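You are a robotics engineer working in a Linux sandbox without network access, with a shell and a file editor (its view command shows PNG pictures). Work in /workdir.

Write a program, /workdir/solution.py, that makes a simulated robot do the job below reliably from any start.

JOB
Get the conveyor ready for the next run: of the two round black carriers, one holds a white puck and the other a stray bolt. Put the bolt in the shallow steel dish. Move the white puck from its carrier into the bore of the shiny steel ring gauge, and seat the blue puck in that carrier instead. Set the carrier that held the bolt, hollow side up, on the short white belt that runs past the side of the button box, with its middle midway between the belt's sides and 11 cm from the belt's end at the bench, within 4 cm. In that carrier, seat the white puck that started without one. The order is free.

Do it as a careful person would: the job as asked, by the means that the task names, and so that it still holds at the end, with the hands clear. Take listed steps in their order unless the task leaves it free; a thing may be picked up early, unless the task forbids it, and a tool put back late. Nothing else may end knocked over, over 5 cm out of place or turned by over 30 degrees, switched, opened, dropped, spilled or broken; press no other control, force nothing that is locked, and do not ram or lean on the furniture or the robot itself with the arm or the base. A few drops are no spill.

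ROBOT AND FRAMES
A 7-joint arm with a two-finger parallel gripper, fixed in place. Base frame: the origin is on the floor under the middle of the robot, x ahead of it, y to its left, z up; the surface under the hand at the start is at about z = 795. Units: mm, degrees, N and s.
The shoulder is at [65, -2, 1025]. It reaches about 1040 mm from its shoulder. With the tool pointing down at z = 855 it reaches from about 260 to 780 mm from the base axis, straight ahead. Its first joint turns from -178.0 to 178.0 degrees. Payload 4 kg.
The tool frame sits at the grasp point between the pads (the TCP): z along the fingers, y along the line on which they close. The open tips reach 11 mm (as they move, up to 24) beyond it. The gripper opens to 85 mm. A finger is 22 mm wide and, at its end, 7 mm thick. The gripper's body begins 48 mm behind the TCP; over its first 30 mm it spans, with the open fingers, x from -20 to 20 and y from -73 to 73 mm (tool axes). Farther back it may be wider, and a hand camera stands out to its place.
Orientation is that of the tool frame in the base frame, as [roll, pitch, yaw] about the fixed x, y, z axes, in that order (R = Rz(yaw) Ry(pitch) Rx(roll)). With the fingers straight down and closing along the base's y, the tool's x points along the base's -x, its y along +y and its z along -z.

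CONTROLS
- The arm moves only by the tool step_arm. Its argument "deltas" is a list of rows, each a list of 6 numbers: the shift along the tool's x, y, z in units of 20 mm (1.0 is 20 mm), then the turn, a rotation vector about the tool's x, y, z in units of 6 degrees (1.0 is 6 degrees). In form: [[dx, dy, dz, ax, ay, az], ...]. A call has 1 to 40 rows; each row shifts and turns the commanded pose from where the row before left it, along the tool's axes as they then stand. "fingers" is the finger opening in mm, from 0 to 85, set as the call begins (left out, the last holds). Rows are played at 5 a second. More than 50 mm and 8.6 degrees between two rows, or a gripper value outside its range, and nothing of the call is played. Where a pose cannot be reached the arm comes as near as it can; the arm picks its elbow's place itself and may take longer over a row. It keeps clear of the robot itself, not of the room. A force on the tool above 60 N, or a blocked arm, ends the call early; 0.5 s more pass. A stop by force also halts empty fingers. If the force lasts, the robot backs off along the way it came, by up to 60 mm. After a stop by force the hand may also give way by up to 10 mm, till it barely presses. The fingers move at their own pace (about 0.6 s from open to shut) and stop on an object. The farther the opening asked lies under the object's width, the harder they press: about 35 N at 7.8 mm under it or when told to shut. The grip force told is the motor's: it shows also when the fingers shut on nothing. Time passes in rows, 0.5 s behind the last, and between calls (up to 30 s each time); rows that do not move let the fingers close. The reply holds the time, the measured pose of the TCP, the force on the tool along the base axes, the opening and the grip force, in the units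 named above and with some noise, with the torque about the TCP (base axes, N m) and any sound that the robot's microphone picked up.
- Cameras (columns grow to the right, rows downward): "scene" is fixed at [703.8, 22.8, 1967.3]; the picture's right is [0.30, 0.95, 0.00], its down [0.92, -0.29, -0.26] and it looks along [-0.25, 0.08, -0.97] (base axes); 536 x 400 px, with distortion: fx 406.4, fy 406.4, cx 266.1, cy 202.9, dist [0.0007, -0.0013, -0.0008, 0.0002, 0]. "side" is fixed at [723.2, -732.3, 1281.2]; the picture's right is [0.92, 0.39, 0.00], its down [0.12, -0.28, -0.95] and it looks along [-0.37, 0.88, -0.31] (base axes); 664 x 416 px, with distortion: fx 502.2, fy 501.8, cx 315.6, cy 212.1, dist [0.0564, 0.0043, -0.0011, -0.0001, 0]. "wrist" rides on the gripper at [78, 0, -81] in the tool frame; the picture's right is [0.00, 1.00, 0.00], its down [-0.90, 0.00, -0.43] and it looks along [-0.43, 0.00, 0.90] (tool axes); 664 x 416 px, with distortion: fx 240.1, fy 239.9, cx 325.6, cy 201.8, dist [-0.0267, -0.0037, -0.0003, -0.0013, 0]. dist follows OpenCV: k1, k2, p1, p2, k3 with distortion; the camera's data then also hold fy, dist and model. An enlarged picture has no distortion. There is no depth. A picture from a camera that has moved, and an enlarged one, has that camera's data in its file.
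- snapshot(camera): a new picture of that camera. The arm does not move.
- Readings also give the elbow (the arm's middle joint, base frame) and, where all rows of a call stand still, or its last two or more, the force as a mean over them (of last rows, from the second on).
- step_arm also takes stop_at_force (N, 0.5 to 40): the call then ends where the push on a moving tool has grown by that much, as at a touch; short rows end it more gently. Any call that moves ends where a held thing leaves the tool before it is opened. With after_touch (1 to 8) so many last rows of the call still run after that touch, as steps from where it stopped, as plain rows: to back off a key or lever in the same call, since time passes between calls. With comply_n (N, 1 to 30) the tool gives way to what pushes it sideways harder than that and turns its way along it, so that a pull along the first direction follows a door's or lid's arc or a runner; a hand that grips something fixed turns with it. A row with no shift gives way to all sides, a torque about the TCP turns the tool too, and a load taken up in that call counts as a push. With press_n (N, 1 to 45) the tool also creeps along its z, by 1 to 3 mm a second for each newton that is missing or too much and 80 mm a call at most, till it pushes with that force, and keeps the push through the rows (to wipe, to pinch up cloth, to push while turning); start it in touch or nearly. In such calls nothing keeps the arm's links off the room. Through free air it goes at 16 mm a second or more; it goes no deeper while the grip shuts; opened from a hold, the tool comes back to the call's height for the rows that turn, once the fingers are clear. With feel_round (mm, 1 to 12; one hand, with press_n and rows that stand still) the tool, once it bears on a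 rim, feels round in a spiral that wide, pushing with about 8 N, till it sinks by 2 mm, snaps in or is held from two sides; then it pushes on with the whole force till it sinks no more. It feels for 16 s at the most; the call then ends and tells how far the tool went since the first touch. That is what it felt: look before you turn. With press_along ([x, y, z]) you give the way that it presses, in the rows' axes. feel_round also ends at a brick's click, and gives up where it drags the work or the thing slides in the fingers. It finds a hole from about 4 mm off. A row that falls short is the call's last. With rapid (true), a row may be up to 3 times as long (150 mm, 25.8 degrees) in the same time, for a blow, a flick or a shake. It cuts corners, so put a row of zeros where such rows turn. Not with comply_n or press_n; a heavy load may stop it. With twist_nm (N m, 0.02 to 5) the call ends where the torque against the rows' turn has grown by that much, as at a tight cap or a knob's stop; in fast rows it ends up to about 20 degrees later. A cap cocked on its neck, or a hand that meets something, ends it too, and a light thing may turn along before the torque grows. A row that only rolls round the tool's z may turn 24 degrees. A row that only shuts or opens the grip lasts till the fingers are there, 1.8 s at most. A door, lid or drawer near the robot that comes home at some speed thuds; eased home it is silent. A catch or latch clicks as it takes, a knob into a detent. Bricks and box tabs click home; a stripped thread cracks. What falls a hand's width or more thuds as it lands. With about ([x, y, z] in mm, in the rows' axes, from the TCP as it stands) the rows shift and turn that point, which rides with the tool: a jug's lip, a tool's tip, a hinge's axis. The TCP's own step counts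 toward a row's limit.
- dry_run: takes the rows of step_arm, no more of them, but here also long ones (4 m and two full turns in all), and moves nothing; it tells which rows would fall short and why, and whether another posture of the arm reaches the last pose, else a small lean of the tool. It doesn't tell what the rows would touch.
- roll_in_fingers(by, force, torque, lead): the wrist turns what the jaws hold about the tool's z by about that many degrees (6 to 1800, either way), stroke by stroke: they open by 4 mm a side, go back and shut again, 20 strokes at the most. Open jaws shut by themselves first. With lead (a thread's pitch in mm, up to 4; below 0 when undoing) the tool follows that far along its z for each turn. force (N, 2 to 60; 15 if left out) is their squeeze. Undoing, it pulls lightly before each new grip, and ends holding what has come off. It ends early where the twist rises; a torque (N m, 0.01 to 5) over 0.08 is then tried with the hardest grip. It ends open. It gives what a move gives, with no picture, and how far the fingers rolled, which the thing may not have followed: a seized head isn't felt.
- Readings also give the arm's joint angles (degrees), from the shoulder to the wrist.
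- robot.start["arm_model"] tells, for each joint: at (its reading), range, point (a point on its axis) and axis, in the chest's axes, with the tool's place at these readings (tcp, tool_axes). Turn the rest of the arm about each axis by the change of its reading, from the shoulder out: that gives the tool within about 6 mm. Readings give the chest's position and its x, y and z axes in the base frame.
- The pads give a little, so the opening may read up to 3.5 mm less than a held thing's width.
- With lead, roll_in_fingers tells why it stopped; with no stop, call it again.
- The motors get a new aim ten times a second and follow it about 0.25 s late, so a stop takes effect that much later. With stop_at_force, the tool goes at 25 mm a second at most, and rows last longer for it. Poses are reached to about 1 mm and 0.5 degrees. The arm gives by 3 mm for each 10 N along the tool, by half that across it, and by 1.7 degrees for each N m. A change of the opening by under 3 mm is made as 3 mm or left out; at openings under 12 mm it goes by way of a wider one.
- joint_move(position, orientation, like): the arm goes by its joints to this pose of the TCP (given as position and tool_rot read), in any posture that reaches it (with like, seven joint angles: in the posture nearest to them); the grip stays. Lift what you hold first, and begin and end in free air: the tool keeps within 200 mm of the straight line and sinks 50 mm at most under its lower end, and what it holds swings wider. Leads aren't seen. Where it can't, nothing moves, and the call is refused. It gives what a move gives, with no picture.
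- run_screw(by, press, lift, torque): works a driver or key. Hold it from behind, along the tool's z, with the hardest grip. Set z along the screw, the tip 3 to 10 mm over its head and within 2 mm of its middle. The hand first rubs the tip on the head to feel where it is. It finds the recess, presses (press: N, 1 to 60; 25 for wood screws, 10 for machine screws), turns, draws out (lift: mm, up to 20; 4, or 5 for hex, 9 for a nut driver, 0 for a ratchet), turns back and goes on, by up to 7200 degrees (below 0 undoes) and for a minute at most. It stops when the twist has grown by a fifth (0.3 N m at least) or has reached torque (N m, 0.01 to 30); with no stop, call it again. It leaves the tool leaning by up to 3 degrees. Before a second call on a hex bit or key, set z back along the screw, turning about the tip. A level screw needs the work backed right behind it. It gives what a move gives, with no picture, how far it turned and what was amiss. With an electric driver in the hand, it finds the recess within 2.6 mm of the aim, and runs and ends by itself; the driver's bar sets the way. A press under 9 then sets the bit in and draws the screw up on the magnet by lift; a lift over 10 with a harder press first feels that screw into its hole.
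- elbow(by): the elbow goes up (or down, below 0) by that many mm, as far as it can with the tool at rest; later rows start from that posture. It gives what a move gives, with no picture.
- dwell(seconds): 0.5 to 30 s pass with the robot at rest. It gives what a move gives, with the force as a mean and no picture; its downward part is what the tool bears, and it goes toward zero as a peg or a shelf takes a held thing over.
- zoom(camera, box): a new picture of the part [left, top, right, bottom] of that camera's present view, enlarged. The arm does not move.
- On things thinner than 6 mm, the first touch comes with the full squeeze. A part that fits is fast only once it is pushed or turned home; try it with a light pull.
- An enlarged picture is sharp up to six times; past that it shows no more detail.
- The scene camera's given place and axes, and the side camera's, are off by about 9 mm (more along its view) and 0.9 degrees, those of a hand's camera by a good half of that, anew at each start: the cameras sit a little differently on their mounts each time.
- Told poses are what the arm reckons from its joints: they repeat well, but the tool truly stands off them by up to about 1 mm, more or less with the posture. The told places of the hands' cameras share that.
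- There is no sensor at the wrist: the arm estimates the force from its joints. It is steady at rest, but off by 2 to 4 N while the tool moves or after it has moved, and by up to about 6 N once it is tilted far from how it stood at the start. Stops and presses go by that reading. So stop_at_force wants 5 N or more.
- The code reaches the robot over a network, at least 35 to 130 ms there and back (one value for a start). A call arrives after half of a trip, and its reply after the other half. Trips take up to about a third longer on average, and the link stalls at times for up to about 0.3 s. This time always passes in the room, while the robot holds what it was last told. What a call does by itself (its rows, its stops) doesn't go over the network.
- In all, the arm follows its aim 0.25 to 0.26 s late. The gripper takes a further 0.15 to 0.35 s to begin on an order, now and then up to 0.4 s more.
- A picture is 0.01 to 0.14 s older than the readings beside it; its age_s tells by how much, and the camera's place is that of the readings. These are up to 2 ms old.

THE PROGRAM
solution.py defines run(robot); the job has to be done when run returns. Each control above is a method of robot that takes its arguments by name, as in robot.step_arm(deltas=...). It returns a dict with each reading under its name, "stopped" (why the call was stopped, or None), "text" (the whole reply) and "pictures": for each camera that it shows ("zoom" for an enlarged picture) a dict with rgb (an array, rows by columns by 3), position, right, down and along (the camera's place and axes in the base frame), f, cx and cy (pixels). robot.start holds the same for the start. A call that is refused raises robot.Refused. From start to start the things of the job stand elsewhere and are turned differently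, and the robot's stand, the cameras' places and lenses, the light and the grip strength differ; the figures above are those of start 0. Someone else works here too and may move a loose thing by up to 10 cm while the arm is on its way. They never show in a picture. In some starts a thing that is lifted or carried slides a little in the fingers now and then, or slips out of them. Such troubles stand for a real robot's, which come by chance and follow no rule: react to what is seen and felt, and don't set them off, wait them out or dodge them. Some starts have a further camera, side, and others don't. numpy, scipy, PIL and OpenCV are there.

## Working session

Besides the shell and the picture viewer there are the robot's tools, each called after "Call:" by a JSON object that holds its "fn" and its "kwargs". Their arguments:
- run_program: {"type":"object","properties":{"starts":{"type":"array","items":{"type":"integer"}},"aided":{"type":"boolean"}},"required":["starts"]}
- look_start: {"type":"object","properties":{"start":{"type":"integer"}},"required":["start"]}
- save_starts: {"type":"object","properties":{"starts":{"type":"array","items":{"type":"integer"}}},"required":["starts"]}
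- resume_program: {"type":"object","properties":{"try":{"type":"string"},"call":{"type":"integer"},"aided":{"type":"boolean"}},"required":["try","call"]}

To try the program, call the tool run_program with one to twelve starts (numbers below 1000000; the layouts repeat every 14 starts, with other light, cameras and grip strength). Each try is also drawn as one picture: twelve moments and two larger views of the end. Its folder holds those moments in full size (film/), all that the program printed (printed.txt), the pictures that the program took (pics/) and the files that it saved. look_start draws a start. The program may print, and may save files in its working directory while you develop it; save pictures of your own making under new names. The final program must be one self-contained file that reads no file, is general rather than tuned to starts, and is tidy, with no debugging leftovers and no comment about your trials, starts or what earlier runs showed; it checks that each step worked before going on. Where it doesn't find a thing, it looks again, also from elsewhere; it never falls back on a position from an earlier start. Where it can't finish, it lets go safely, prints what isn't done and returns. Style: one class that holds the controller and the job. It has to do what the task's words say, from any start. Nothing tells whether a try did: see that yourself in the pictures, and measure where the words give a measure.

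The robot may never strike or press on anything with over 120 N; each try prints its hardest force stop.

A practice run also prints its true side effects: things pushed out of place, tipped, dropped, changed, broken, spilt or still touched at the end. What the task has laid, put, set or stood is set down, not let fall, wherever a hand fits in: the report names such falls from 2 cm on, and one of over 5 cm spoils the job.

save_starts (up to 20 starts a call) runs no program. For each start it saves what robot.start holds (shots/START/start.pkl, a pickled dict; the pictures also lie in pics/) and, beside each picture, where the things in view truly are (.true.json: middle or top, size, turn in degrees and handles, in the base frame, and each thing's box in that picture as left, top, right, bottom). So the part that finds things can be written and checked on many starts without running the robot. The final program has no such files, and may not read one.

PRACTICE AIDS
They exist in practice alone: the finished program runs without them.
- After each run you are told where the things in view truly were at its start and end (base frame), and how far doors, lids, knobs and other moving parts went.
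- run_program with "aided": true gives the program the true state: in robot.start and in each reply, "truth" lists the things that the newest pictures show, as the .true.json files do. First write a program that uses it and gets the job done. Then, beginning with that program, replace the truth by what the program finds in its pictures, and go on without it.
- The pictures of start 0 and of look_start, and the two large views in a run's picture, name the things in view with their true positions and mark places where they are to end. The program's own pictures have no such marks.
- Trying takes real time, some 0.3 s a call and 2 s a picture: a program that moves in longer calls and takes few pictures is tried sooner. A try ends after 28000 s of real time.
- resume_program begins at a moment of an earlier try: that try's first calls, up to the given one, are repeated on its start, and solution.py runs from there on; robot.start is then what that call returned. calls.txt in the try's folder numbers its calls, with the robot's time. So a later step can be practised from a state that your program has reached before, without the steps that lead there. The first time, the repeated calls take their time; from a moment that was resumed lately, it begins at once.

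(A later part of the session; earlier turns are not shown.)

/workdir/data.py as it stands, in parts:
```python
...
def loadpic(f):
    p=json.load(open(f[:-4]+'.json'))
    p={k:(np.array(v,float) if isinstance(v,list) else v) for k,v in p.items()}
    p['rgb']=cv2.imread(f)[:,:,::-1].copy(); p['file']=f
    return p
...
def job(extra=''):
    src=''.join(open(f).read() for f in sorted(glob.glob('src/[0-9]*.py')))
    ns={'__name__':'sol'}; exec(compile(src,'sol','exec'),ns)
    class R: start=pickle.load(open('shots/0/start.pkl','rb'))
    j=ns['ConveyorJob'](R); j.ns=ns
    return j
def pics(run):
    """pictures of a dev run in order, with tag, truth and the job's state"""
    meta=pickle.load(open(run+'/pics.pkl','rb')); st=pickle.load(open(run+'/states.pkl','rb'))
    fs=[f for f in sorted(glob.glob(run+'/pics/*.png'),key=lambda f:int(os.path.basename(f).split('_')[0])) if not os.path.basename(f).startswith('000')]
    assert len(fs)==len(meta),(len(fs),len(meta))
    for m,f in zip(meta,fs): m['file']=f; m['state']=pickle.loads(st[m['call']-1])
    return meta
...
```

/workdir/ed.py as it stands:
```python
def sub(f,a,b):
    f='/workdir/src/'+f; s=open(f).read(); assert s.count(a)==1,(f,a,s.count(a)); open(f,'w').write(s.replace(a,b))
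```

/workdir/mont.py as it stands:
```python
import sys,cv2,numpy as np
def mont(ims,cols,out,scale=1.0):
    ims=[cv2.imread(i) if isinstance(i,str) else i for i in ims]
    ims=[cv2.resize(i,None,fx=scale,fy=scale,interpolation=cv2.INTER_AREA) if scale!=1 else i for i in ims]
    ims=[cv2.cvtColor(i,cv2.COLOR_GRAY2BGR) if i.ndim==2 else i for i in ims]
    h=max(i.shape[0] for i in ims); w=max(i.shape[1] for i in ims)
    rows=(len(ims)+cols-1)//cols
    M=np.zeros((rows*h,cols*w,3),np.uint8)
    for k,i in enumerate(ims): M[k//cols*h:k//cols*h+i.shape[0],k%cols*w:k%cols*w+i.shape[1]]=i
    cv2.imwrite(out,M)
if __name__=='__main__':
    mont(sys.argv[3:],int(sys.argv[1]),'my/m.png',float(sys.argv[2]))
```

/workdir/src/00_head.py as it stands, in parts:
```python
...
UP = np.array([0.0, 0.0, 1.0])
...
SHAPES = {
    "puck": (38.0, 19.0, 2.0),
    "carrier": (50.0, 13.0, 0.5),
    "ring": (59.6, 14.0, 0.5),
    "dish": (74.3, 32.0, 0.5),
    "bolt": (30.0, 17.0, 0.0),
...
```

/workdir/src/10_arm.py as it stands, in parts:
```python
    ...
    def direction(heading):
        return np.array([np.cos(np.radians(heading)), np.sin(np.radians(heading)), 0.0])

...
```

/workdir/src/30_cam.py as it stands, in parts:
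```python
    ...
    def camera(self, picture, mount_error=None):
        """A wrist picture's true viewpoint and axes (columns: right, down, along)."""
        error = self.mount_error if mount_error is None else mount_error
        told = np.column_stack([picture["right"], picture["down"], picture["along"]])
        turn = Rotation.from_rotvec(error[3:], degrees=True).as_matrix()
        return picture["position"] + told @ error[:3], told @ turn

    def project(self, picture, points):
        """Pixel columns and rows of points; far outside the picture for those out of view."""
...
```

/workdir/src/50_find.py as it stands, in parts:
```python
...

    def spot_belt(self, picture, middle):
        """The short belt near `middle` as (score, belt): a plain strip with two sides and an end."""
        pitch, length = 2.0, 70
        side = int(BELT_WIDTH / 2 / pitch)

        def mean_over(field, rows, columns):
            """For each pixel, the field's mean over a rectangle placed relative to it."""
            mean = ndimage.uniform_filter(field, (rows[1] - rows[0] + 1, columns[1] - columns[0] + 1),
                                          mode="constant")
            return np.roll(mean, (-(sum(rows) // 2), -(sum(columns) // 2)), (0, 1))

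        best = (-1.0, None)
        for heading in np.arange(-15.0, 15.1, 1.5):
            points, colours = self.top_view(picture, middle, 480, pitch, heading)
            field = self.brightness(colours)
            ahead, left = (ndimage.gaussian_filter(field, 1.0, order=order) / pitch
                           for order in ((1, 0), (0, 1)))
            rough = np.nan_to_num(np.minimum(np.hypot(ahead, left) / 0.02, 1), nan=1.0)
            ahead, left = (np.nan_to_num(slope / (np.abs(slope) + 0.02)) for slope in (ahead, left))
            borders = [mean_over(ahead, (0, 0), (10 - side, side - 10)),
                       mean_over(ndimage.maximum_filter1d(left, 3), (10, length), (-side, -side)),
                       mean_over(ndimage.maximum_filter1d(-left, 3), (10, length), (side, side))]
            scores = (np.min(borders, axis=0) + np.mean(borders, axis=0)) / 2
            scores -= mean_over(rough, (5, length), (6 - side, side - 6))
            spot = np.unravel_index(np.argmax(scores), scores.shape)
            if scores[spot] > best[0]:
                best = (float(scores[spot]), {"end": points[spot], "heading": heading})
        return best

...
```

```bash
cd /workdir && grep -n -m1 -A45 "INJECTED DROP loose" runs/015_start10/dev.log | grep -E "joint_move|snapshot|sighting" | cut -c1-120 | head -24; ls runs/016_start*/pics/000_side.png; python3 - <<'E'
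from data import *
P=pics('runs/015_start10')
print([ (i,np.round(loadpic(m['file'])['position'])) for i,m in enumerate(P[:50]) if 'wrist' in m['file']])
E
```

```text
337-      #146 joint_move  t 276.0 [660.8, 133.6, 1124.5] [-179.8, -34.9, 19.9] F [-0.1, -0.7, 0.6] w 0.0 22.0  
338-      #147 snapshot -> pic[34]
340-      sighting (170) -> [677.3 -14.8 807. ]
341-    #148 joint_move  t 281.5 [677.1, -41.9, 1005.7] [179.7, -30.0, 90.1] F [0.5, -0.9, 0.3] w 0.0 22.1  
349-      #152 joint_move  t 290.4 [631.8, -14.9, 1022.4] [179.9, -19.9, -0.1] F [0.4, -1.5, 0.9] w 0.0 22.7  
350-      #153 snapshot -> pic[36]
352-      sighting (170) -> None
353-      #154 joint_move  t 292.1 [562.7, 0.1, 1170.7] [-180.0, -30.1, 0.1] F [1.0, -0.3, 0.1] w 0.0 22.7  
354-      #155 snapshot -> pic[37]
356-      sighting (500) -> None
357-      #156 joint_move  t 294.3 [463.9, -99.9, 1167.9] [-179.8, -14.2, -0.3] F [1.5, -0.2, -0.3] w 0.0 22.9  
358-      #157 snapshot -> pic[38]
360-      sighting (500) -> None
361-      #158 joint_move  t 298.0 [563.5, 200.5, 1171.0] [179.8, -30.1, 0.1] F [0.8, -2.7, 1.0] w 0.0 22.8  
362-      #159 snapshot -> pic[39]
364-      sighting (500) -> None
365-      #160 joint_move  t 300.0 [653.4, 249.9, 1171.0] [179.8, -30.0, 0.0] F [-0.1, -2.0, 0.1] w 0.0 22.8  
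366-      #161 snapshot -> pic[40]
368-      sighting (500) -> None
369-      #162 joint_move  t 302.0 [463.5, 199.8, 1167.3] [-180.0, -14.2, 0.0] F [1.2, -1.1, 0.9] w 0.0 22.8  
370-      #163 snapshot -> pic[41]
372-      sighting (500) -> None
373-      #164 joint_move  t 303.9 [473.5, 200.0, 1170.9] [179.9, -29.8, 0.0] F [1.8, -1.3, -0.2] w 0.0 22.7  
runs/016_start17/pics/000_side.png
runs/016_start18/pics/000_side.png
runs/016_start19/pics/000_side.png
runs/016_start21/pics/000_side.png
runs/016_start22/pics/000_side.png
runs/016_start23/pics/000_side.png
runs/016_start24/pics/000_side.png
runs/016_start25/pics/000_side.png
runs/016_start26/pics/000_side.png
runs/016_start3/pics/000_side.png
[(0, array([ 398.,  199., 1265.])), (1, array([ 399.,  450., 1264.])), (2, array([ 399.,  -51., 1264.])), (3, array([ 589.,  198., 1279.])), (11, array([ 590.,  200., 1279.])), (12, array([ 622.,  162., 1224.])), (13, array([ 398.,  200., 1265.])), (14, array([ 399.,  450., 1264.])), (15, array([ 398.,  -50., 1264.])), (22, array([ 532.,  163., 1124.])), (25, array([ 542.,  195., 1124.])), (28, array([ 652.,  162., 1234.])), (34, array([ 677.,  139., 1234.])), (36, array([ 676.,  -15., 1124.])), (37, array([ 589.,   -0., 1279.])), (38, array([ 518., -101., 1265.])), (39, array([ 590.,  201., 1279.])), (40, array([ 680.,  250., 1279.])), (41, array([ 518.,  199., 1264.])), (42, array([ 500.,  200., 1278.])), (43, array([ 398.,  -50., 1264.])), (44, array([ 400.,  200., 1264.])), (45, array([ 399., -301., 1264.])), (46, array([ 589.,  380., 1279.])), (47, array([ 518.,  450., 1264.])), (48, array([ 399.,  450., 1264.])), (49, array([ 354.,  549., 1264.]))]
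```

```bash
cd /workdir && python3 - <<'E'
from data import *
P=pics('runs/015_start10')
fs=[P[i]['file'] for i in (13,44,11,39)]+['runs/016_start18/pics/000_side.png','runs/016_start22/pics/000_side.png']
ims=[cv2.resize(cv2.imread(f),(900,564),interpolation=cv2.INTER_CUBIC) for f in fs]
cv2.imwrite('my/m.png',np.vstack([np.hstack(ims[i:i+2]) for i in (0,2,4)]))
E
```

```text
(no output)
```

View /workdir/my/m.png

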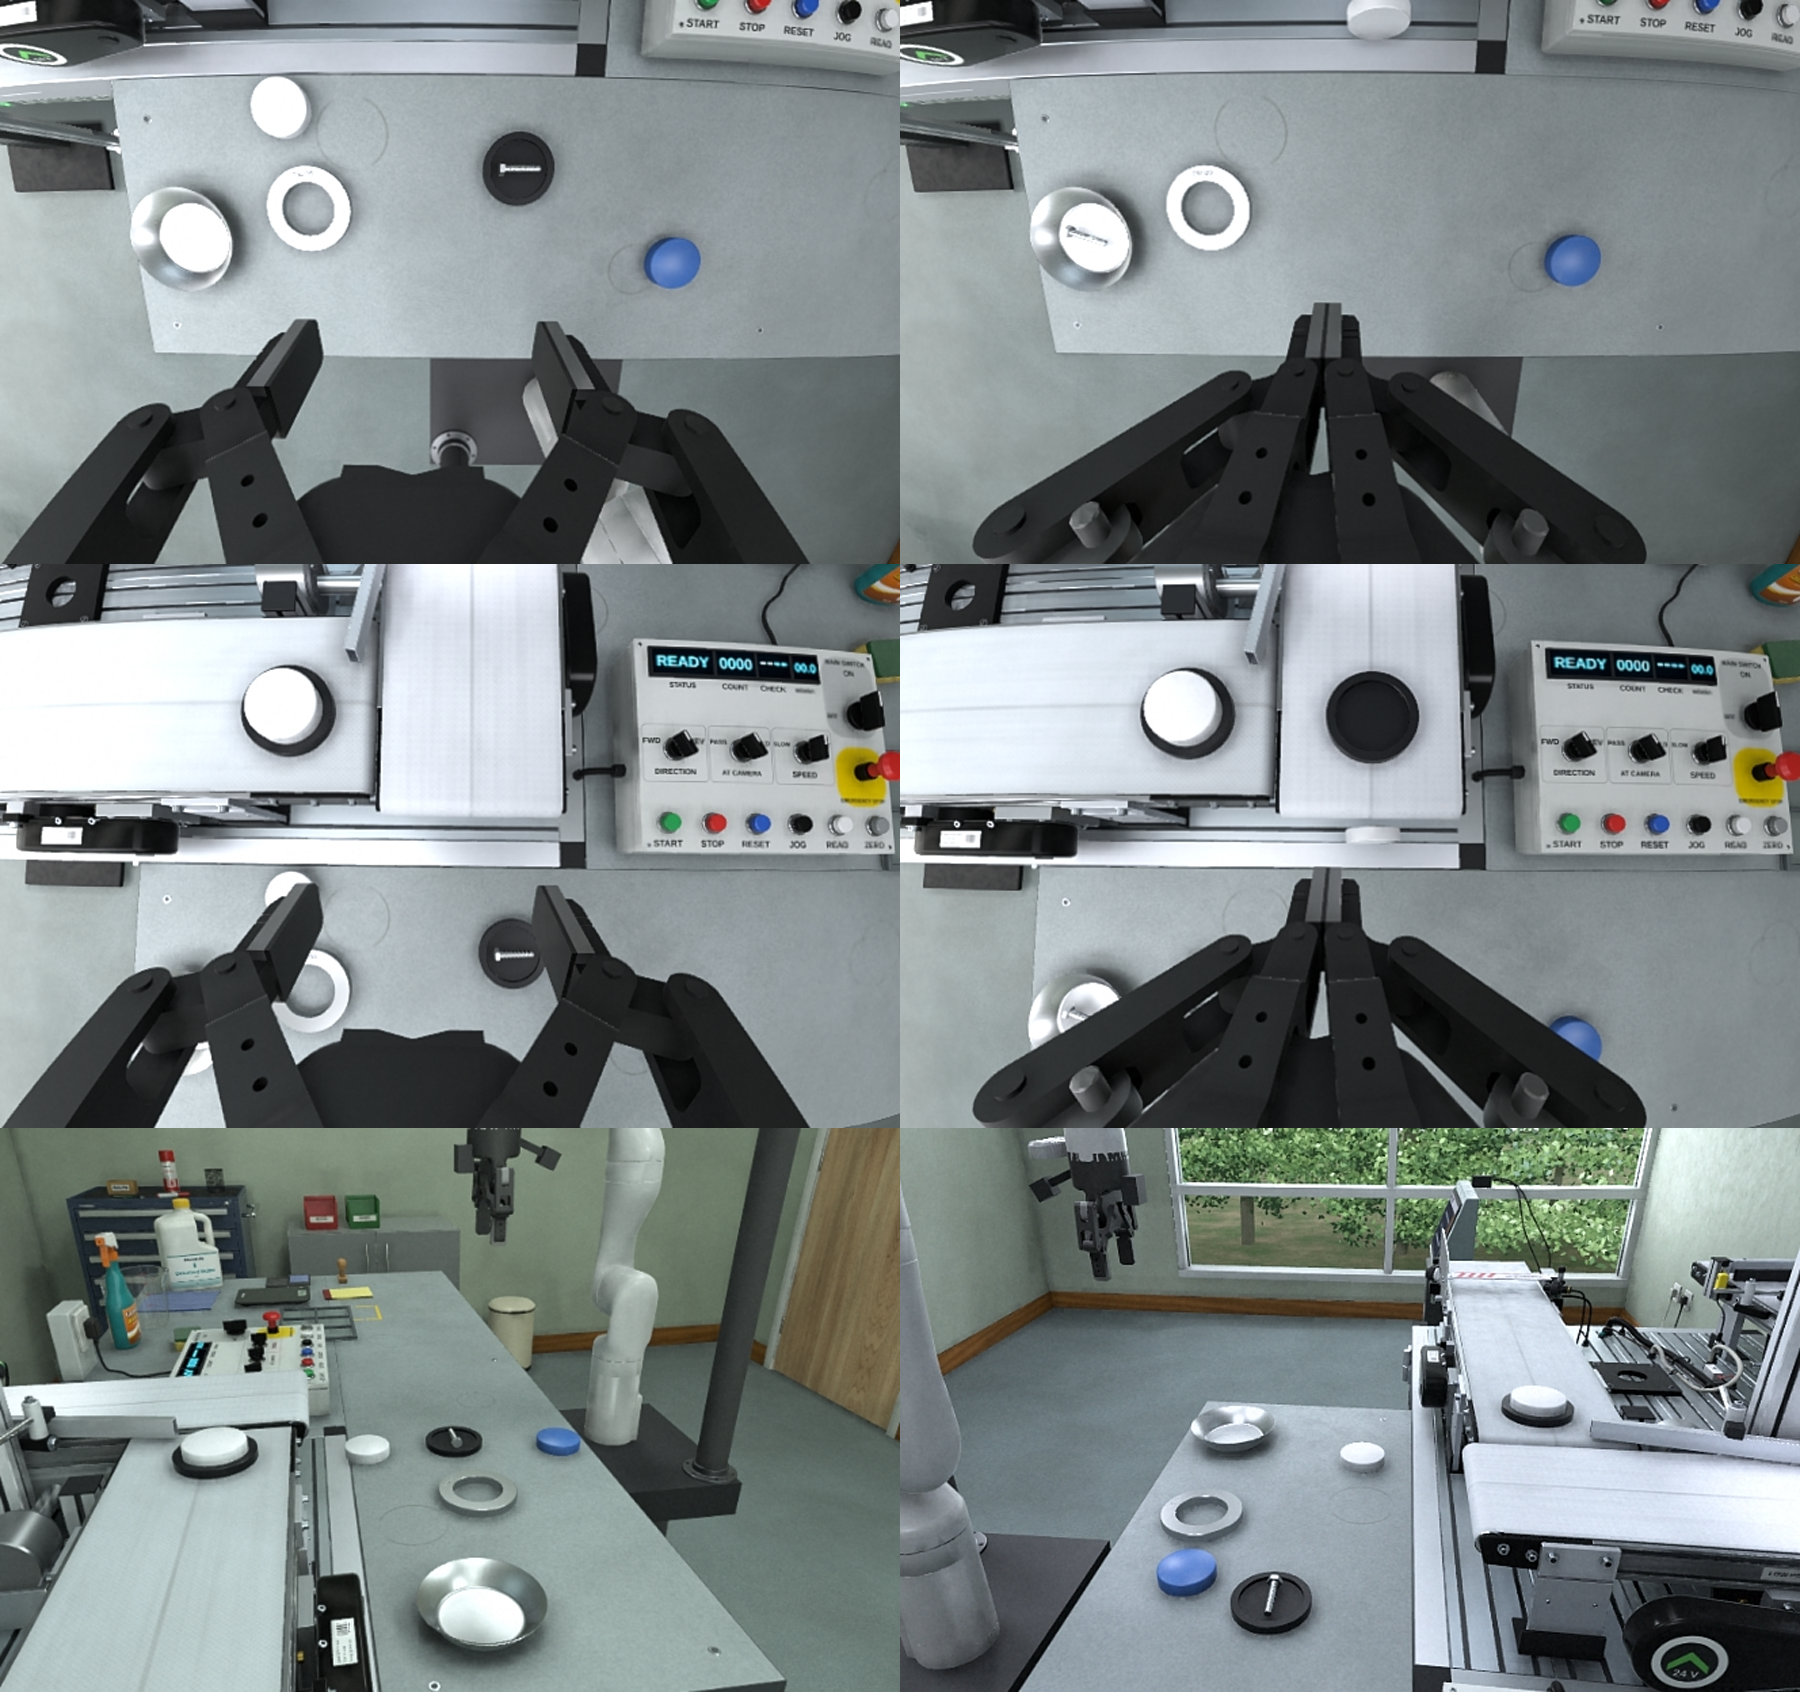

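```bash
cd /workdir && python3 - <<'E'
from ed import sub
sub('50_find.py','''    def spot_belt(self''','''    def spot_standing(self, picture, middle, half):
        """The best match near `middle` for a puck on its edge, as (score, centre, its face's normal)."""
        radius, height, _ = SHAPES["puck"]
        field = np.log(picture["rgb"].astype(np.float32) + 12)
        slopes = np.dstack([ndimage.gaussian_filter(field, (1, 1, 0), order=order)
                            for order in ((0, 1, 0), (1, 0, 0))]).reshape(*field.shape[:2], 2, 3)
        strongest = np.argmax(np.linalg.norm(slopes, axis=2), axis=2)[..., None, None]
        slope = np.take_along_axis(slopes, strongest, axis=3)[..., 0] @ [1, 1j]
        edges = np.pad(slope ** 2 / (np.abs(slope) ** 2 + 0.006 ** 2), 1)
        steps = np.arange(-half, half + 1, 3.0)
        centres = middle + np.stack(np.meshgrid(steps, steps, [radius]), -1).reshape(-1, 3)
        for thing in self.things.values():
            if not thing.get("lost"):
                centres = centres[np.linalg.norm((centres - thing["at"])[:, :2], axis=1)
                                  > SHAPES[thing["shape"]][0]]
        views = centres - self.camera(picture)[0]
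        best = (0.0, middle, UP)
        for heading in range(0, 360, 8):
            normal = self.direction(heading)
            facing = views @ normal < -0.3 * np.linalg.norm(views, axis=1)
            spokes = self.spokes(normal, 32)
            rims = (centres[facing, None] + radius * spokes
                    + np.sign(views[facing] @ spokes.T)[..., None] * (height / 2 - 1) * normal)
            columns, rows = self.project(picture, rims)
            ahead = self.project(picture, rims + np.cross(normal, spokes))
            tangents = ahead[0] - columns + 1j * (ahead[1] - rows)
            seen = edges[np.clip(rows + 1.5, 0, len(edges) - 1).astype(int),
                         np.clip(columns + 1.5, 0, edges.shape[1] - 1).astype(int)]
            scores = -np.real(seen * np.exp(-2j * np.angle(tangents))).mean(axis=1)
            if len(scores) and scores.max() > best[0]:
                best = (float(scores.max()), centres[facing][np.argmax(scores)], normal)
        return best

    def spot_belt(self''')
E
cat > t_stand.py <<'E'
from data import *
import time
np.set_printoptions(precision=2,suppress=True)
j=job(); P=pics('runs/015_start10'); 
for i in [34,36,37,38,39,40,41,42,43,44,45,46,47,48,49]:
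    m=P[i]; vars(j).update(m['state']); p=loadpic(m['file']); t=time.time()
    print(i,p['position'].round(),j.spot_standing(p,np.array([520,150,795.]),220),'%.1fs'%(time.time()-t))
E
python3 t_stand.py
```

```text
34 [ 677.  139. 1234.] (0.7504241778758775, array([675., -31., 833.]), array([0.03, 1.  , 0.  ])) 1.0s
36 [ 676.  -15. 1124.] (0.720427861968308, array([447., 326., 833.]), array([ 0.85, -0.53,  0.  ])) 1.4s
37 [ 589.   -0. 1279.] (0.6454682715155693, array([423., 335., 833.]), array([ 0.17, -0.98,  0.  ])) 0.8s
38 [ 518. -101. 1265.] (0.7039157114469208, array([408., 326., 833.]), array([ 0.31, -0.95,  0.  ])) 1.1s
39 [ 590.  201. 1279.] (0.575042195012631, array([663., 368., 833.]), array([-0.88, -0.47,  0.  ])) 0.6s
40 [ 680.  250. 1279.] (0.6188213999356189, array([369.,   2., 833.]), array([0.91, 0.41, 0.  ])) 0.8s
41 [ 518.  199. 1264.] (0.6364864676740695, array([642.,  77., 833.]), array([-0.98,  0.21,  0.  ])) 0.5s
42 [ 500.  200. 1278.] (0.7107259152160068, array([636., 155., 833.]), array([-0.98,  0.21,  0.  ])) 0.6s
43 [ 398.  -50. 1264.] (0.6303651059350882, array([405., 329., 833.]), array([ 0.03, -1.  ,  0.  ])) 1.1s
44 [ 400.  200. 1264.] (0.5602905829427296, array([588.,  74., 833.]), array([-0.98,  0.21,  0.  ])) 0.8s
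45 [ 399. -301. 1264.] (0.7525252806267072, array([627., 152., 833.]), array([-1.  , -0.07,  0.  ])) 1.6s
46 [ 589.  380. 1279.] (0.5609858386077987, array([639., -58., 833.]), array([0.03, 1.  , 0.  ])) 1.1s
47 [ 518.  450. 1264.] (0.6722090292334146, array([678., 290., 833.]), array([-1.  ,  0.07,  0.  ])) 1.3s
48 [ 399.  450. 1264.] (0.7671792688997546, array([627., 152., 833.]), array([-1.  , -0.07,  0.  ])) 1.3s
49 [ 354.  549. 1264.] (0.5483783611874844, array([315., -61., 833.]), array([0.03, 1.  , 0.  ])) 1.5s
```

```bash
cd /workdir && ls && wc -l src/*.py && cat src/00_head.py src/10_arm.py src/20_move.py
```

```text
__pycache__
base.py
build.sh
data.py
ed.py
exp_bolt.py
gather.py
inject.sh
mk_bolt_set.py
mont.py
my
pic.py
pics
resume.py
runs
shots
showfit.py
slips.py
solution.py
src
start0
summ.py
t_belt.py
t_bolt.py
t_bolt2.py
t_bolt3.py
t_bolt4.py
t_bolt5.py
t_bolt6.py
t_bolt7.py
t_cal.py
t_det.py
t_dish.py
t_stand.py
t_trace.py
vis.py
   73 src/00_head.py
  181 src/10_arm.py
  131 src/20_move.py
   61 src/30_cam.py
  108 src/40_fit.py
  185 src/50_find.py
  185 src/60_look.py
  265 src/70_hand.py
  153 src/80_job.py
   64 src/dev_tail.py
    2 src/final_tail.py
   46 src/gather_tail.py
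 1454 total
"""Get the conveyor ready: clear the bolt, gauge the old puck and load both carriers.

A pose is [x, y, z, heading, tilt, lean] in mm and degrees. The heading is the compass
direction of the hand's camera side, tilt swings the fingertips toward that side and lean
swings them along the line on which they close. Things are dicts with a shape and the
middle of their foot ("at").
"""
import cv2
import numpy as np
from scipy import fft, ndimage
from scipy.optimize import least_squares
from scipy.spatial.transform import Rotation

UP = np.array([0.0, 0.0, 1.0])

# Outer radius, height and edge rounding of the parts.
SHAPES = {
    "puck": (38.0, 19.0, 2.0),
    "carrier": (50.0, 13.0, 0.5),
    "ring": (59.6, 14.0, 0.5),
    "dish": (74.3, 32.0, 0.5),
    "bolt": (30.0, 17.0, 0.0),
}
# Their upper sides: heights at distances from their middles.
PROFILES = {
    "puck": ([38.0], [19.0]),
    "carrier": ([39.4, 39.5, 50.0], [8.0, 13.0, 13.0]),
    "ring": ([37.9, 38.0, 60.0], [0.0, 14.0, 14.0]),
    "dish": ([52.0, 75.0], [4.0, 32.0]),
}
POCKET_FLOOR = 8.0      # a carrier's floor above its foot
WALL_RADIUS = 44.0      # where a carrier's wall is pinched, from its middle
DISH_FLOOR = 4.0
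BENCH_HEIGHT = 795.0
BELT_RISE = 150.0       # the belts above the bench
BELT_WIDTH = 200.0
GOAL_FROM_END = 110.0

CAMERA_IN_TOOL = np.array([78.0, 0.0, -81.0])
OPEN = 85.0
PAD_HALF_WIDTH = 11.0
THREAD_PITCH = 1.5
THREAD_SCORE = 0.38     # the least match that counts as the bolt


class Mishap(Exception):
    """A step went wrong and may be tried again."""


class NotFound(Mishap):
    """A thing was looked for from everywhere in vain."""


class ConveyorJob:
    """Controls the arm and does the job with it."""

    def __init__(self, robot):
        self.robot = robot
        self.reading = robot.start
        self.pose = self.measured_pose()
        model = robot.start["arm_model"]
        points = np.array(model["point"], float)
        self.shoulder = np.array([*points[0, :2], points[1, 2]]) + robot.start["chest position"]
        joints = [points[1], points[3], points[5], np.array(model["tcp"], float)]
        self.links = np.linalg.norm(np.diff(joints, axis=0), axis=1)
        self.wrist_camera = self.camera_in_tool(robot.start["pictures"]["wrist"])
        self.bench = BENCH_HEIGHT
        self.mount_error = np.zeros(6)
        self.things = {}
        self.belt = None
        self.held = None
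        self.worked = False

    # ------------------------------------------------------------------ arm model

    @staticmethod
    def axes(pose):
        """The tool's axes as the columns of a matrix."""
        angles = [180 + pose[5], -pose[4], pose[3]]
        return Rotation.from_euler("xyz", angles, degrees=True).as_matrix()

    @staticmethod
    def direction(heading):
        return np.array([np.cos(np.radians(heading)), np.sin(np.radians(heading)), 0.0])

    @staticmethod
    def shifted(pose, shift):
        return pose + np.r_[shift, 0.0, 0.0, 0.0]

    @staticmethod
    def tip_reach(opening):
        """How far the fingertips stand beyond the TCP at this opening."""
        return float(np.interp(opening, [20, 40, 60, 76, 85], [24.1, 22.5, 18.9, 14.3, 11.0]))

    def pose_with(self, in_tool, at, heading, tilt=0.0, lean=0.0):
        """The pose that puts a point of the tool at a given place."""
        pose = np.array([0.0, 0.0, 0.0, heading, tilt, lean])
        pose[:3] = at - self.axes(pose) @ in_tool
        return pose

    @staticmethod
    def pose_from(position, orientation):
        roll, pitch, yaw = orientation
        return np.array([*position, yaw, -pitch, roll % 360 - 180], float)

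    def measured_pose(self):
        return self.pose_from(self.reading["position"], self.reading["tool_rot"])

    def bearing(self, point):
        """The heading from the shoulder to a point."""
        x, y = (point[:3] - self.shoulder)[:2]
        return np.degrees(np.arctan2(y, x))

    def wrist_offset(self, pose):
        return pose[:3] - self.links[2] * self.axes(pose)[:, 2] - self.shoulder

    def overreach(self, pose):
        """By how many mm the wrist lies beyond a nearly straight arm."""
        return np.linalg.norm(self.wrist_offset(pose)) - (self.links[0] + self.links[1] - 8)

    def leaned_to_reach(self, pose, pivot):
        """The pose with the hand leaned back, about a point, as far as the reach demands."""
        in_tool = (pivot - pose[:3]) @ self.axes(pose)
        outward = self.direction(self.bearing(pose) - pose[3])[:2]
        for angle in range(25):
            leaned = self.pose_with(in_tool, pivot, pose[3], *(pose[4:] + angle * outward))
            if self.overreach(self.shifted(leaned, 12 * UP)) < 0:
                break
        return leaned

    def posture(self, pose):
        """The elbow-up joint angles for a pose."""
        upper, fore, _ = self.links
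        wrist = self.wrist_offset(pose)
        span = np.clip(np.linalg.norm(wrist), upper - fore + 1, upper + fore - 0.1)
        pan = np.arctan2(wrist[1], wrist[0])
        lift = (np.arctan2(np.hypot(*wrist[:2]), wrist[2])
                - np.arccos((upper ** 2 + span ** 2 - fore ** 2) / (2 * upper * span)))
        bend = np.arccos((span ** 2 - upper ** 2 - fore ** 2) / (2 * upper * fore))
        forearm = Rotation.from_euler("ZY", [pan, lift + bend]).as_matrix()
        hand = forearm.T @ self.axes(pose) * [-1, -1, 1]
        twist = np.arctan2(hand[1, 2], hand[0, 2])
        flex = np.arccos(np.clip(hand[2, 2], -1, 1))
        roll = np.arctan2(hand[2, 1], -hand[2, 0])
        return np.degrees([pan, lift, 0.0, bend, -twist, flex, -roll])

    def tool_place(self, joints):
        """Position and axes of the tool at these joint angles."""
        turn = np.radians(joints)
        upper = Rotation.from_euler("ZY", turn[:2])
        fore = upper * Rotation.from_euler("ZY", [-turn[2], turn[3]])
        hand = fore * Rotation.from_euler("ZYZ", [-turn[4], turn[5], np.pi - turn[6]])
        reach = sum(length * link.apply(UP) for length, link in zip(self.links, (upper, fore, hand)))
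        return self.shoulder + reach, hand.as_matrix()

    def strain(self, pose):
        """0 for a comfortable pose, growing (about a unit a degree) toward the joints' ends."""
        _, _, _, bend, twist, flex, roll = self.posture(pose)
        excess = [self.overreach(pose), bend - 136, abs(twist) - 80, 22 - flex, flex - 108,
                  abs(roll) - 155]
        return float(np.maximum(excess, 0).sum())

    # ------------------------------------------------------------------ clearance

    def hand_spheres(self, opening):
        """Spheres [x, y, z, radius] in the tool frame that cover the hand and its load."""
        tip, half = self.tip_reach(opening), opening / 2
        spheres = [[0, 0, -72, 30], [0, 0, -110, 42], [0, 0, -170, 48], [0, 0, -240, 48],
                   [0, 0, -310, 55], [87, 0, -96, 22], [-42, 0, -97, 24]]
        for side in (-1, 1):
            spheres += [[65, side * 28, -145, 22], [0, side * (45 + half / 3), -80, 15]]
            for x in (-8, 8):
                spheres += [[x, side * (half + 4), tip - 4, 4], [x, side * (half + 6), tip - 20, 6],
                            [x, side * (half + 18), tip - 48, 11]]
        if self.held:
            radius = SHAPES[self.held["shape"]][0]
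            rim = self.held["at"] + radius * self.spokes(self.held["up"], 8)
            spheres += [[*point, 2] for point in rim]
        return np.array(spheres, float)

    def clearance(self, position, axes, spheres, ignore=(), bench=False):
        """The least distance from the hand to the things and the conveyor.

        With `bench`, also to the layer over the bench into which a thing may have been moved.
        """
        points = position + spheres[:, :3] @ axes.T
        gaps = [points[:, 2] - self.bench - 18 if bench else np.full(len(points), 500.0)]

        def add(*outside):
            outside = np.array(outside)
            gaps.append(np.linalg.norm(np.maximum(outside, 0), axis=0) + np.minimum(outside.max(0), 0))

        for name, thing in self.things.items():
            if name not in ignore:
                radius, height, _ = SHAPES[thing["shape"]]
                add(np.linalg.norm((points - thing["at"])[:, :2], axis=1) - radius,
                    points[:, 2] - thing["at"][2] - height)
        if self.belt and "conveyor" not in ignore:
            along, across, above = self.belt_coordinates(points).T
            add(-8 - along, -150 - across, above)                     # both belts
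            add(-50 - along, 350 - across, above - 5)                 # the long belt's motor
            add(-45 - along, across + 220, above + 40)                # the button box
            add(160 - along, np.abs(across - 125) - 25, above - 45)   # the guide rail
        return float((np.min(gaps, axis=0) - spheres[:, 3]).min())

    def belt_coordinates(self, points):
        """Along the short belt from its end, to the left of its middle, and above it."""
        heading = self.belt["heading"]
        frame = np.column_stack([self.direction(heading), self.direction(heading + 90), UP])
        return (points - self.belt["end"]) @ frame

    def on_conveyor(self, points):
        if not self.belt:
            return np.zeros(points.shape[:-1], bool)
        place = self.belt_coordinates(points)
        return (place[..., 0] > 0) & (place[..., 1] > -BELT_WIDTH / 2)

    def ground(self, points, ignore=()):
        """The height of the bench, the belts or the things on them at these places."""
        heights = self.bench + BELT_RISE * self.on_conveyor(points)
        for name, thing in self.things.items():
            if name not in ignore and thing["shape"] in PROFILES and not thing.get("lost"):
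                distance = np.linalg.norm((points - thing["at"])[..., :2], axis=-1)
                top = np.interp(distance, *PROFILES[thing["shape"]], right=-np.inf)
                heights = np.maximum(heights, thing["at"][2] + top)
        return heights

    def resting_plane(self, at, offsets, ignore=()):
        """Height and slope at which a thing lies whose underside covers these offsets from `at`."""
        slopes = np.mgrid[-30:31, -30:31].reshape(2, -1).T / 50
        levels = (self.ground(at + offsets, ignore) - slopes @ offsets[:, :2].T).max(axis=1)
        best = np.argmin(levels + np.linalg.norm(slopes, axis=1))
        return levels[best], np.r_[slopes[best], 0.0]

    def neighbours(self, at, gap):
        """The names of the things that come within `gap` of a place."""
        return [name for name, thing in self.things.items()
                if np.linalg.norm((thing["at"] - at)[:2]) < SHAPES[thing["shape"]][0] + gap]

    def pose_cost(self, poses, opening, ignore=()):
        """0 where all these poses are comfortable and roomy."""
        spheres = self.hand_spheres(opening)
        room = min(self.clearance(pose[:3], self.axes(pose), spheres, ignore) for pose in poses)
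        return max(map(self.strain, poses)) + max(0, 20 - room) * 0.4 + max(0, 5 - room) * 6

    def best_heading(self, poses_for, opening, ignore=(), headings=None):
        """The heading whose poses cost least; of equal ones, the one that turns the wrist least."""
        def cost(heading):
            poses = poses_for(heading)
            roll = self.posture(poses[0])[6]
            return (self.pose_cost(poses, opening, ignore) + 0.01 * abs(roll)
                    + 0.005 * abs(roll - self.reading["joint angles"][6]))
        return min(range(-180, 180, 10) if headings is None else headings, key=cost)

    # ------------------------------------------------------------------ motion

    def note(self, reading):
        """Take in a reply; raise if what the hand held is gone."""
        self.reading = reading
        if self.held and reading["grasp_force"] < 8:
            self.reading = self.robot.dwell(seconds=0.5)
        if self.held and self.reading["gripper_width"] < self.held["width"] - 5:
            self.lose_load()

    def move(self, goal, speed=120.0, touch=None, slack=6.0):
        """Move in a straight line. With touch (N), stop on contact and tell whether there was one."""
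        start = self.pose
        change = goal - start
        change[3] = (change[3] + 180) % 360 - 180
        length = np.linalg.norm(change[:3])
        count = int(np.clip(np.ceil(max(5 * length / speed, np.abs(change[3:]).sum() / 5)), 1, 40))
        fractions = np.linspace(0, 1, count + 1)
        if not touch:
            fractions = (fractions + (1 - np.cos(np.pi * fractions)) / 2) / 2
        path = start + np.outer(fractions, change)
        rows = []
        for a, b in zip(path, path[1:]):
            turn = Rotation.from_matrix(self.axes(a).T @ self.axes(b)).as_rotvec(degrees=True)
            rows.append(np.r_[self.axes(a).T @ (b - a)[:3] / 20, turn / 6].tolist())
        options = {"stop_at_force": touch} if touch else {}
        reading = self.reading = self.robot.step_arm(deltas=rows, **options)
        stopped, measured = reading["stopped"], self.measured_pose()
        touched = bool(touch and stopped and "as much as was asked" in stopped)
        failed = not touched and (stopped or "out of reach" in reading["text"])
        reached = start + change * ((measured - start)[:3] @ change[:3]) / max(length, 1e-6) ** 2
        self.pose = measured if failed else reached if touched else path[-1]
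        self.note(reading)
        lag = np.linalg.norm((measured - self.pose)[:3])
        if touch and not (failed or touched) and lag > 2.5:
            self.move(reached)
            return True
        if failed or lag > slack:
            raise Mishap(f"the arm did not get there ({stopped or 'held back or out of reach'})")
        return touched

    def rise(self, height):
        """Go straight up into free air, and take the arm's pose as it then is."""
        self.move(self.raised(self.pose, self.pose[2] + height), speed=60, slack=np.inf)
        self.pose = self.measured_pose()

    def lower(self, pose):
        """Go down till something is touched, slowly near the pose where that is due."""
        return (self.move(self.shifted(pose, 7 * UP), speed=25, touch=8)
                or self.move(self.shifted(pose, -7 * UP), speed=8, touch=6))

    def press(self, force, **options):
        """Push straight down with this force from where the hand touches."""
        down = -UP @ self.axes(self.pose)
        self.reading = self.robot.step_arm(deltas=[[0.0] * 6] * 6, press_n=force,
                                           press_along=down.tolist(), **options)
        self.pose = self.measured_pose()
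        self.note(self.reading)

    def swing(self, goal):
        """Go by the joints to a pose in free air, ending with the elbow up."""
        x, y, z, heading, tilt, lean = map(float, goal)
        orientation = [lean % 360 - 180, -tilt, (heading + 180) % 360 - 180]
        try:
            self.reading = self.robot.joint_move(position=[x, y, z], orientation=orientation,
                                                 like=self.posture(goal).tolist())
        except self.robot.Refused:
            return self.swing_in_rows(goal)
        measured = self.measured_pose()
        astray = self.reading["stopped"] or np.linalg.norm((measured - goal)[:3]) > 5
        self.pose = measured if astray else goal
        self.note(self.reading)
        if astray:
            raise Mishap(f"the arm did not get there ({self.reading['stopped']})")

    def swing_in_rows(self, goal):
        """Follow the joints' direct way to a pose in straight pieces."""
        for joints in np.linspace(self.posture(self.pose), self.posture(goal), 4)[1:-1]:
            position, axes = self.tool_place(joints)
            self.move(self.pose_from(position, Rotation.from_matrix(axes).as_euler("xyz", degrees=True)))
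        self.move(goal)

    def raised(self, pose, height):
        """The pose lifted to at least this height, drawn in as far as the reach demands."""
        pose = self.shifted(pose, UP * max(0.0, height - pose[2]))
        while self.overreach(pose) > 0 and np.linalg.norm((pose[:3] - self.shoulder)[:2]) > 300:
            pose = self.shifted(pose, -5 * self.direction(self.bearing(pose)))
        return pose

    def travel(self, goal):
        """Go to a pose over everything on the way, no higher than it takes."""
        spheres = self.hand_spheres(self.reading["gripper_width"])
        heights = (0, 70, 90, 115, 150, 210, 250, 300)
        rises = [(leave, arrive) for leave in heights for arrive in heights]
        for leave, arrive in sorted(rises, key=sum):
            first = self.raised(self.pose, self.bench + leave) if leave else self.pose
            last = self.raised(goal, self.bench + arrive)
            if all(self.clearance(*self.tool_place(joints), spheres, bench=True) > 18
                   for joints in np.linspace(self.posture(first), self.posture(last), 16)):
                break
        if np.abs(first - self.pose).max() > 0.1:
            self.move(first)
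        self.swing(last)
        if np.abs(goal - last).max() > 0.1:
            self.move(goal)

    def carry(self, goal):
        """Travel with any load kept low: it changes level just in front of the conveyor."""
        ends = [(pose, pose[:3] + self.axes(pose) @ self.held["at"])
                for pose in (self.pose, goal) if self.held]
        high = [(pose, load) for pose, load in ends if self.on_conveyor(load)]
        if len(high) != 1:
            return self.travel(goal)
        pose, load = high[0]
        back = (self.belt_coordinates(load)[0] + 100) * self.direction(self.belt["heading"])
        upper = lower = self.shifted(pose, -back)
        spheres = self.hand_spheres(self.held["width"])
        while self.clearance(lower[:3] - 10 * UP, self.axes(lower), spheres, bench=True) > 22:
            lower = self.shifted(lower, -10 * UP)
        if pose is goal:
            self.travel(lower)
            self.move(upper)
            self.move(goal)
        else:
            self.move(upper)
            self.move(lower)
            self.travel(goal)

    def set_fingers(self, opening):
        self.note(self.robot.step_arm(deltas=[[0.0] * 6], fingers=float(opening)))
```

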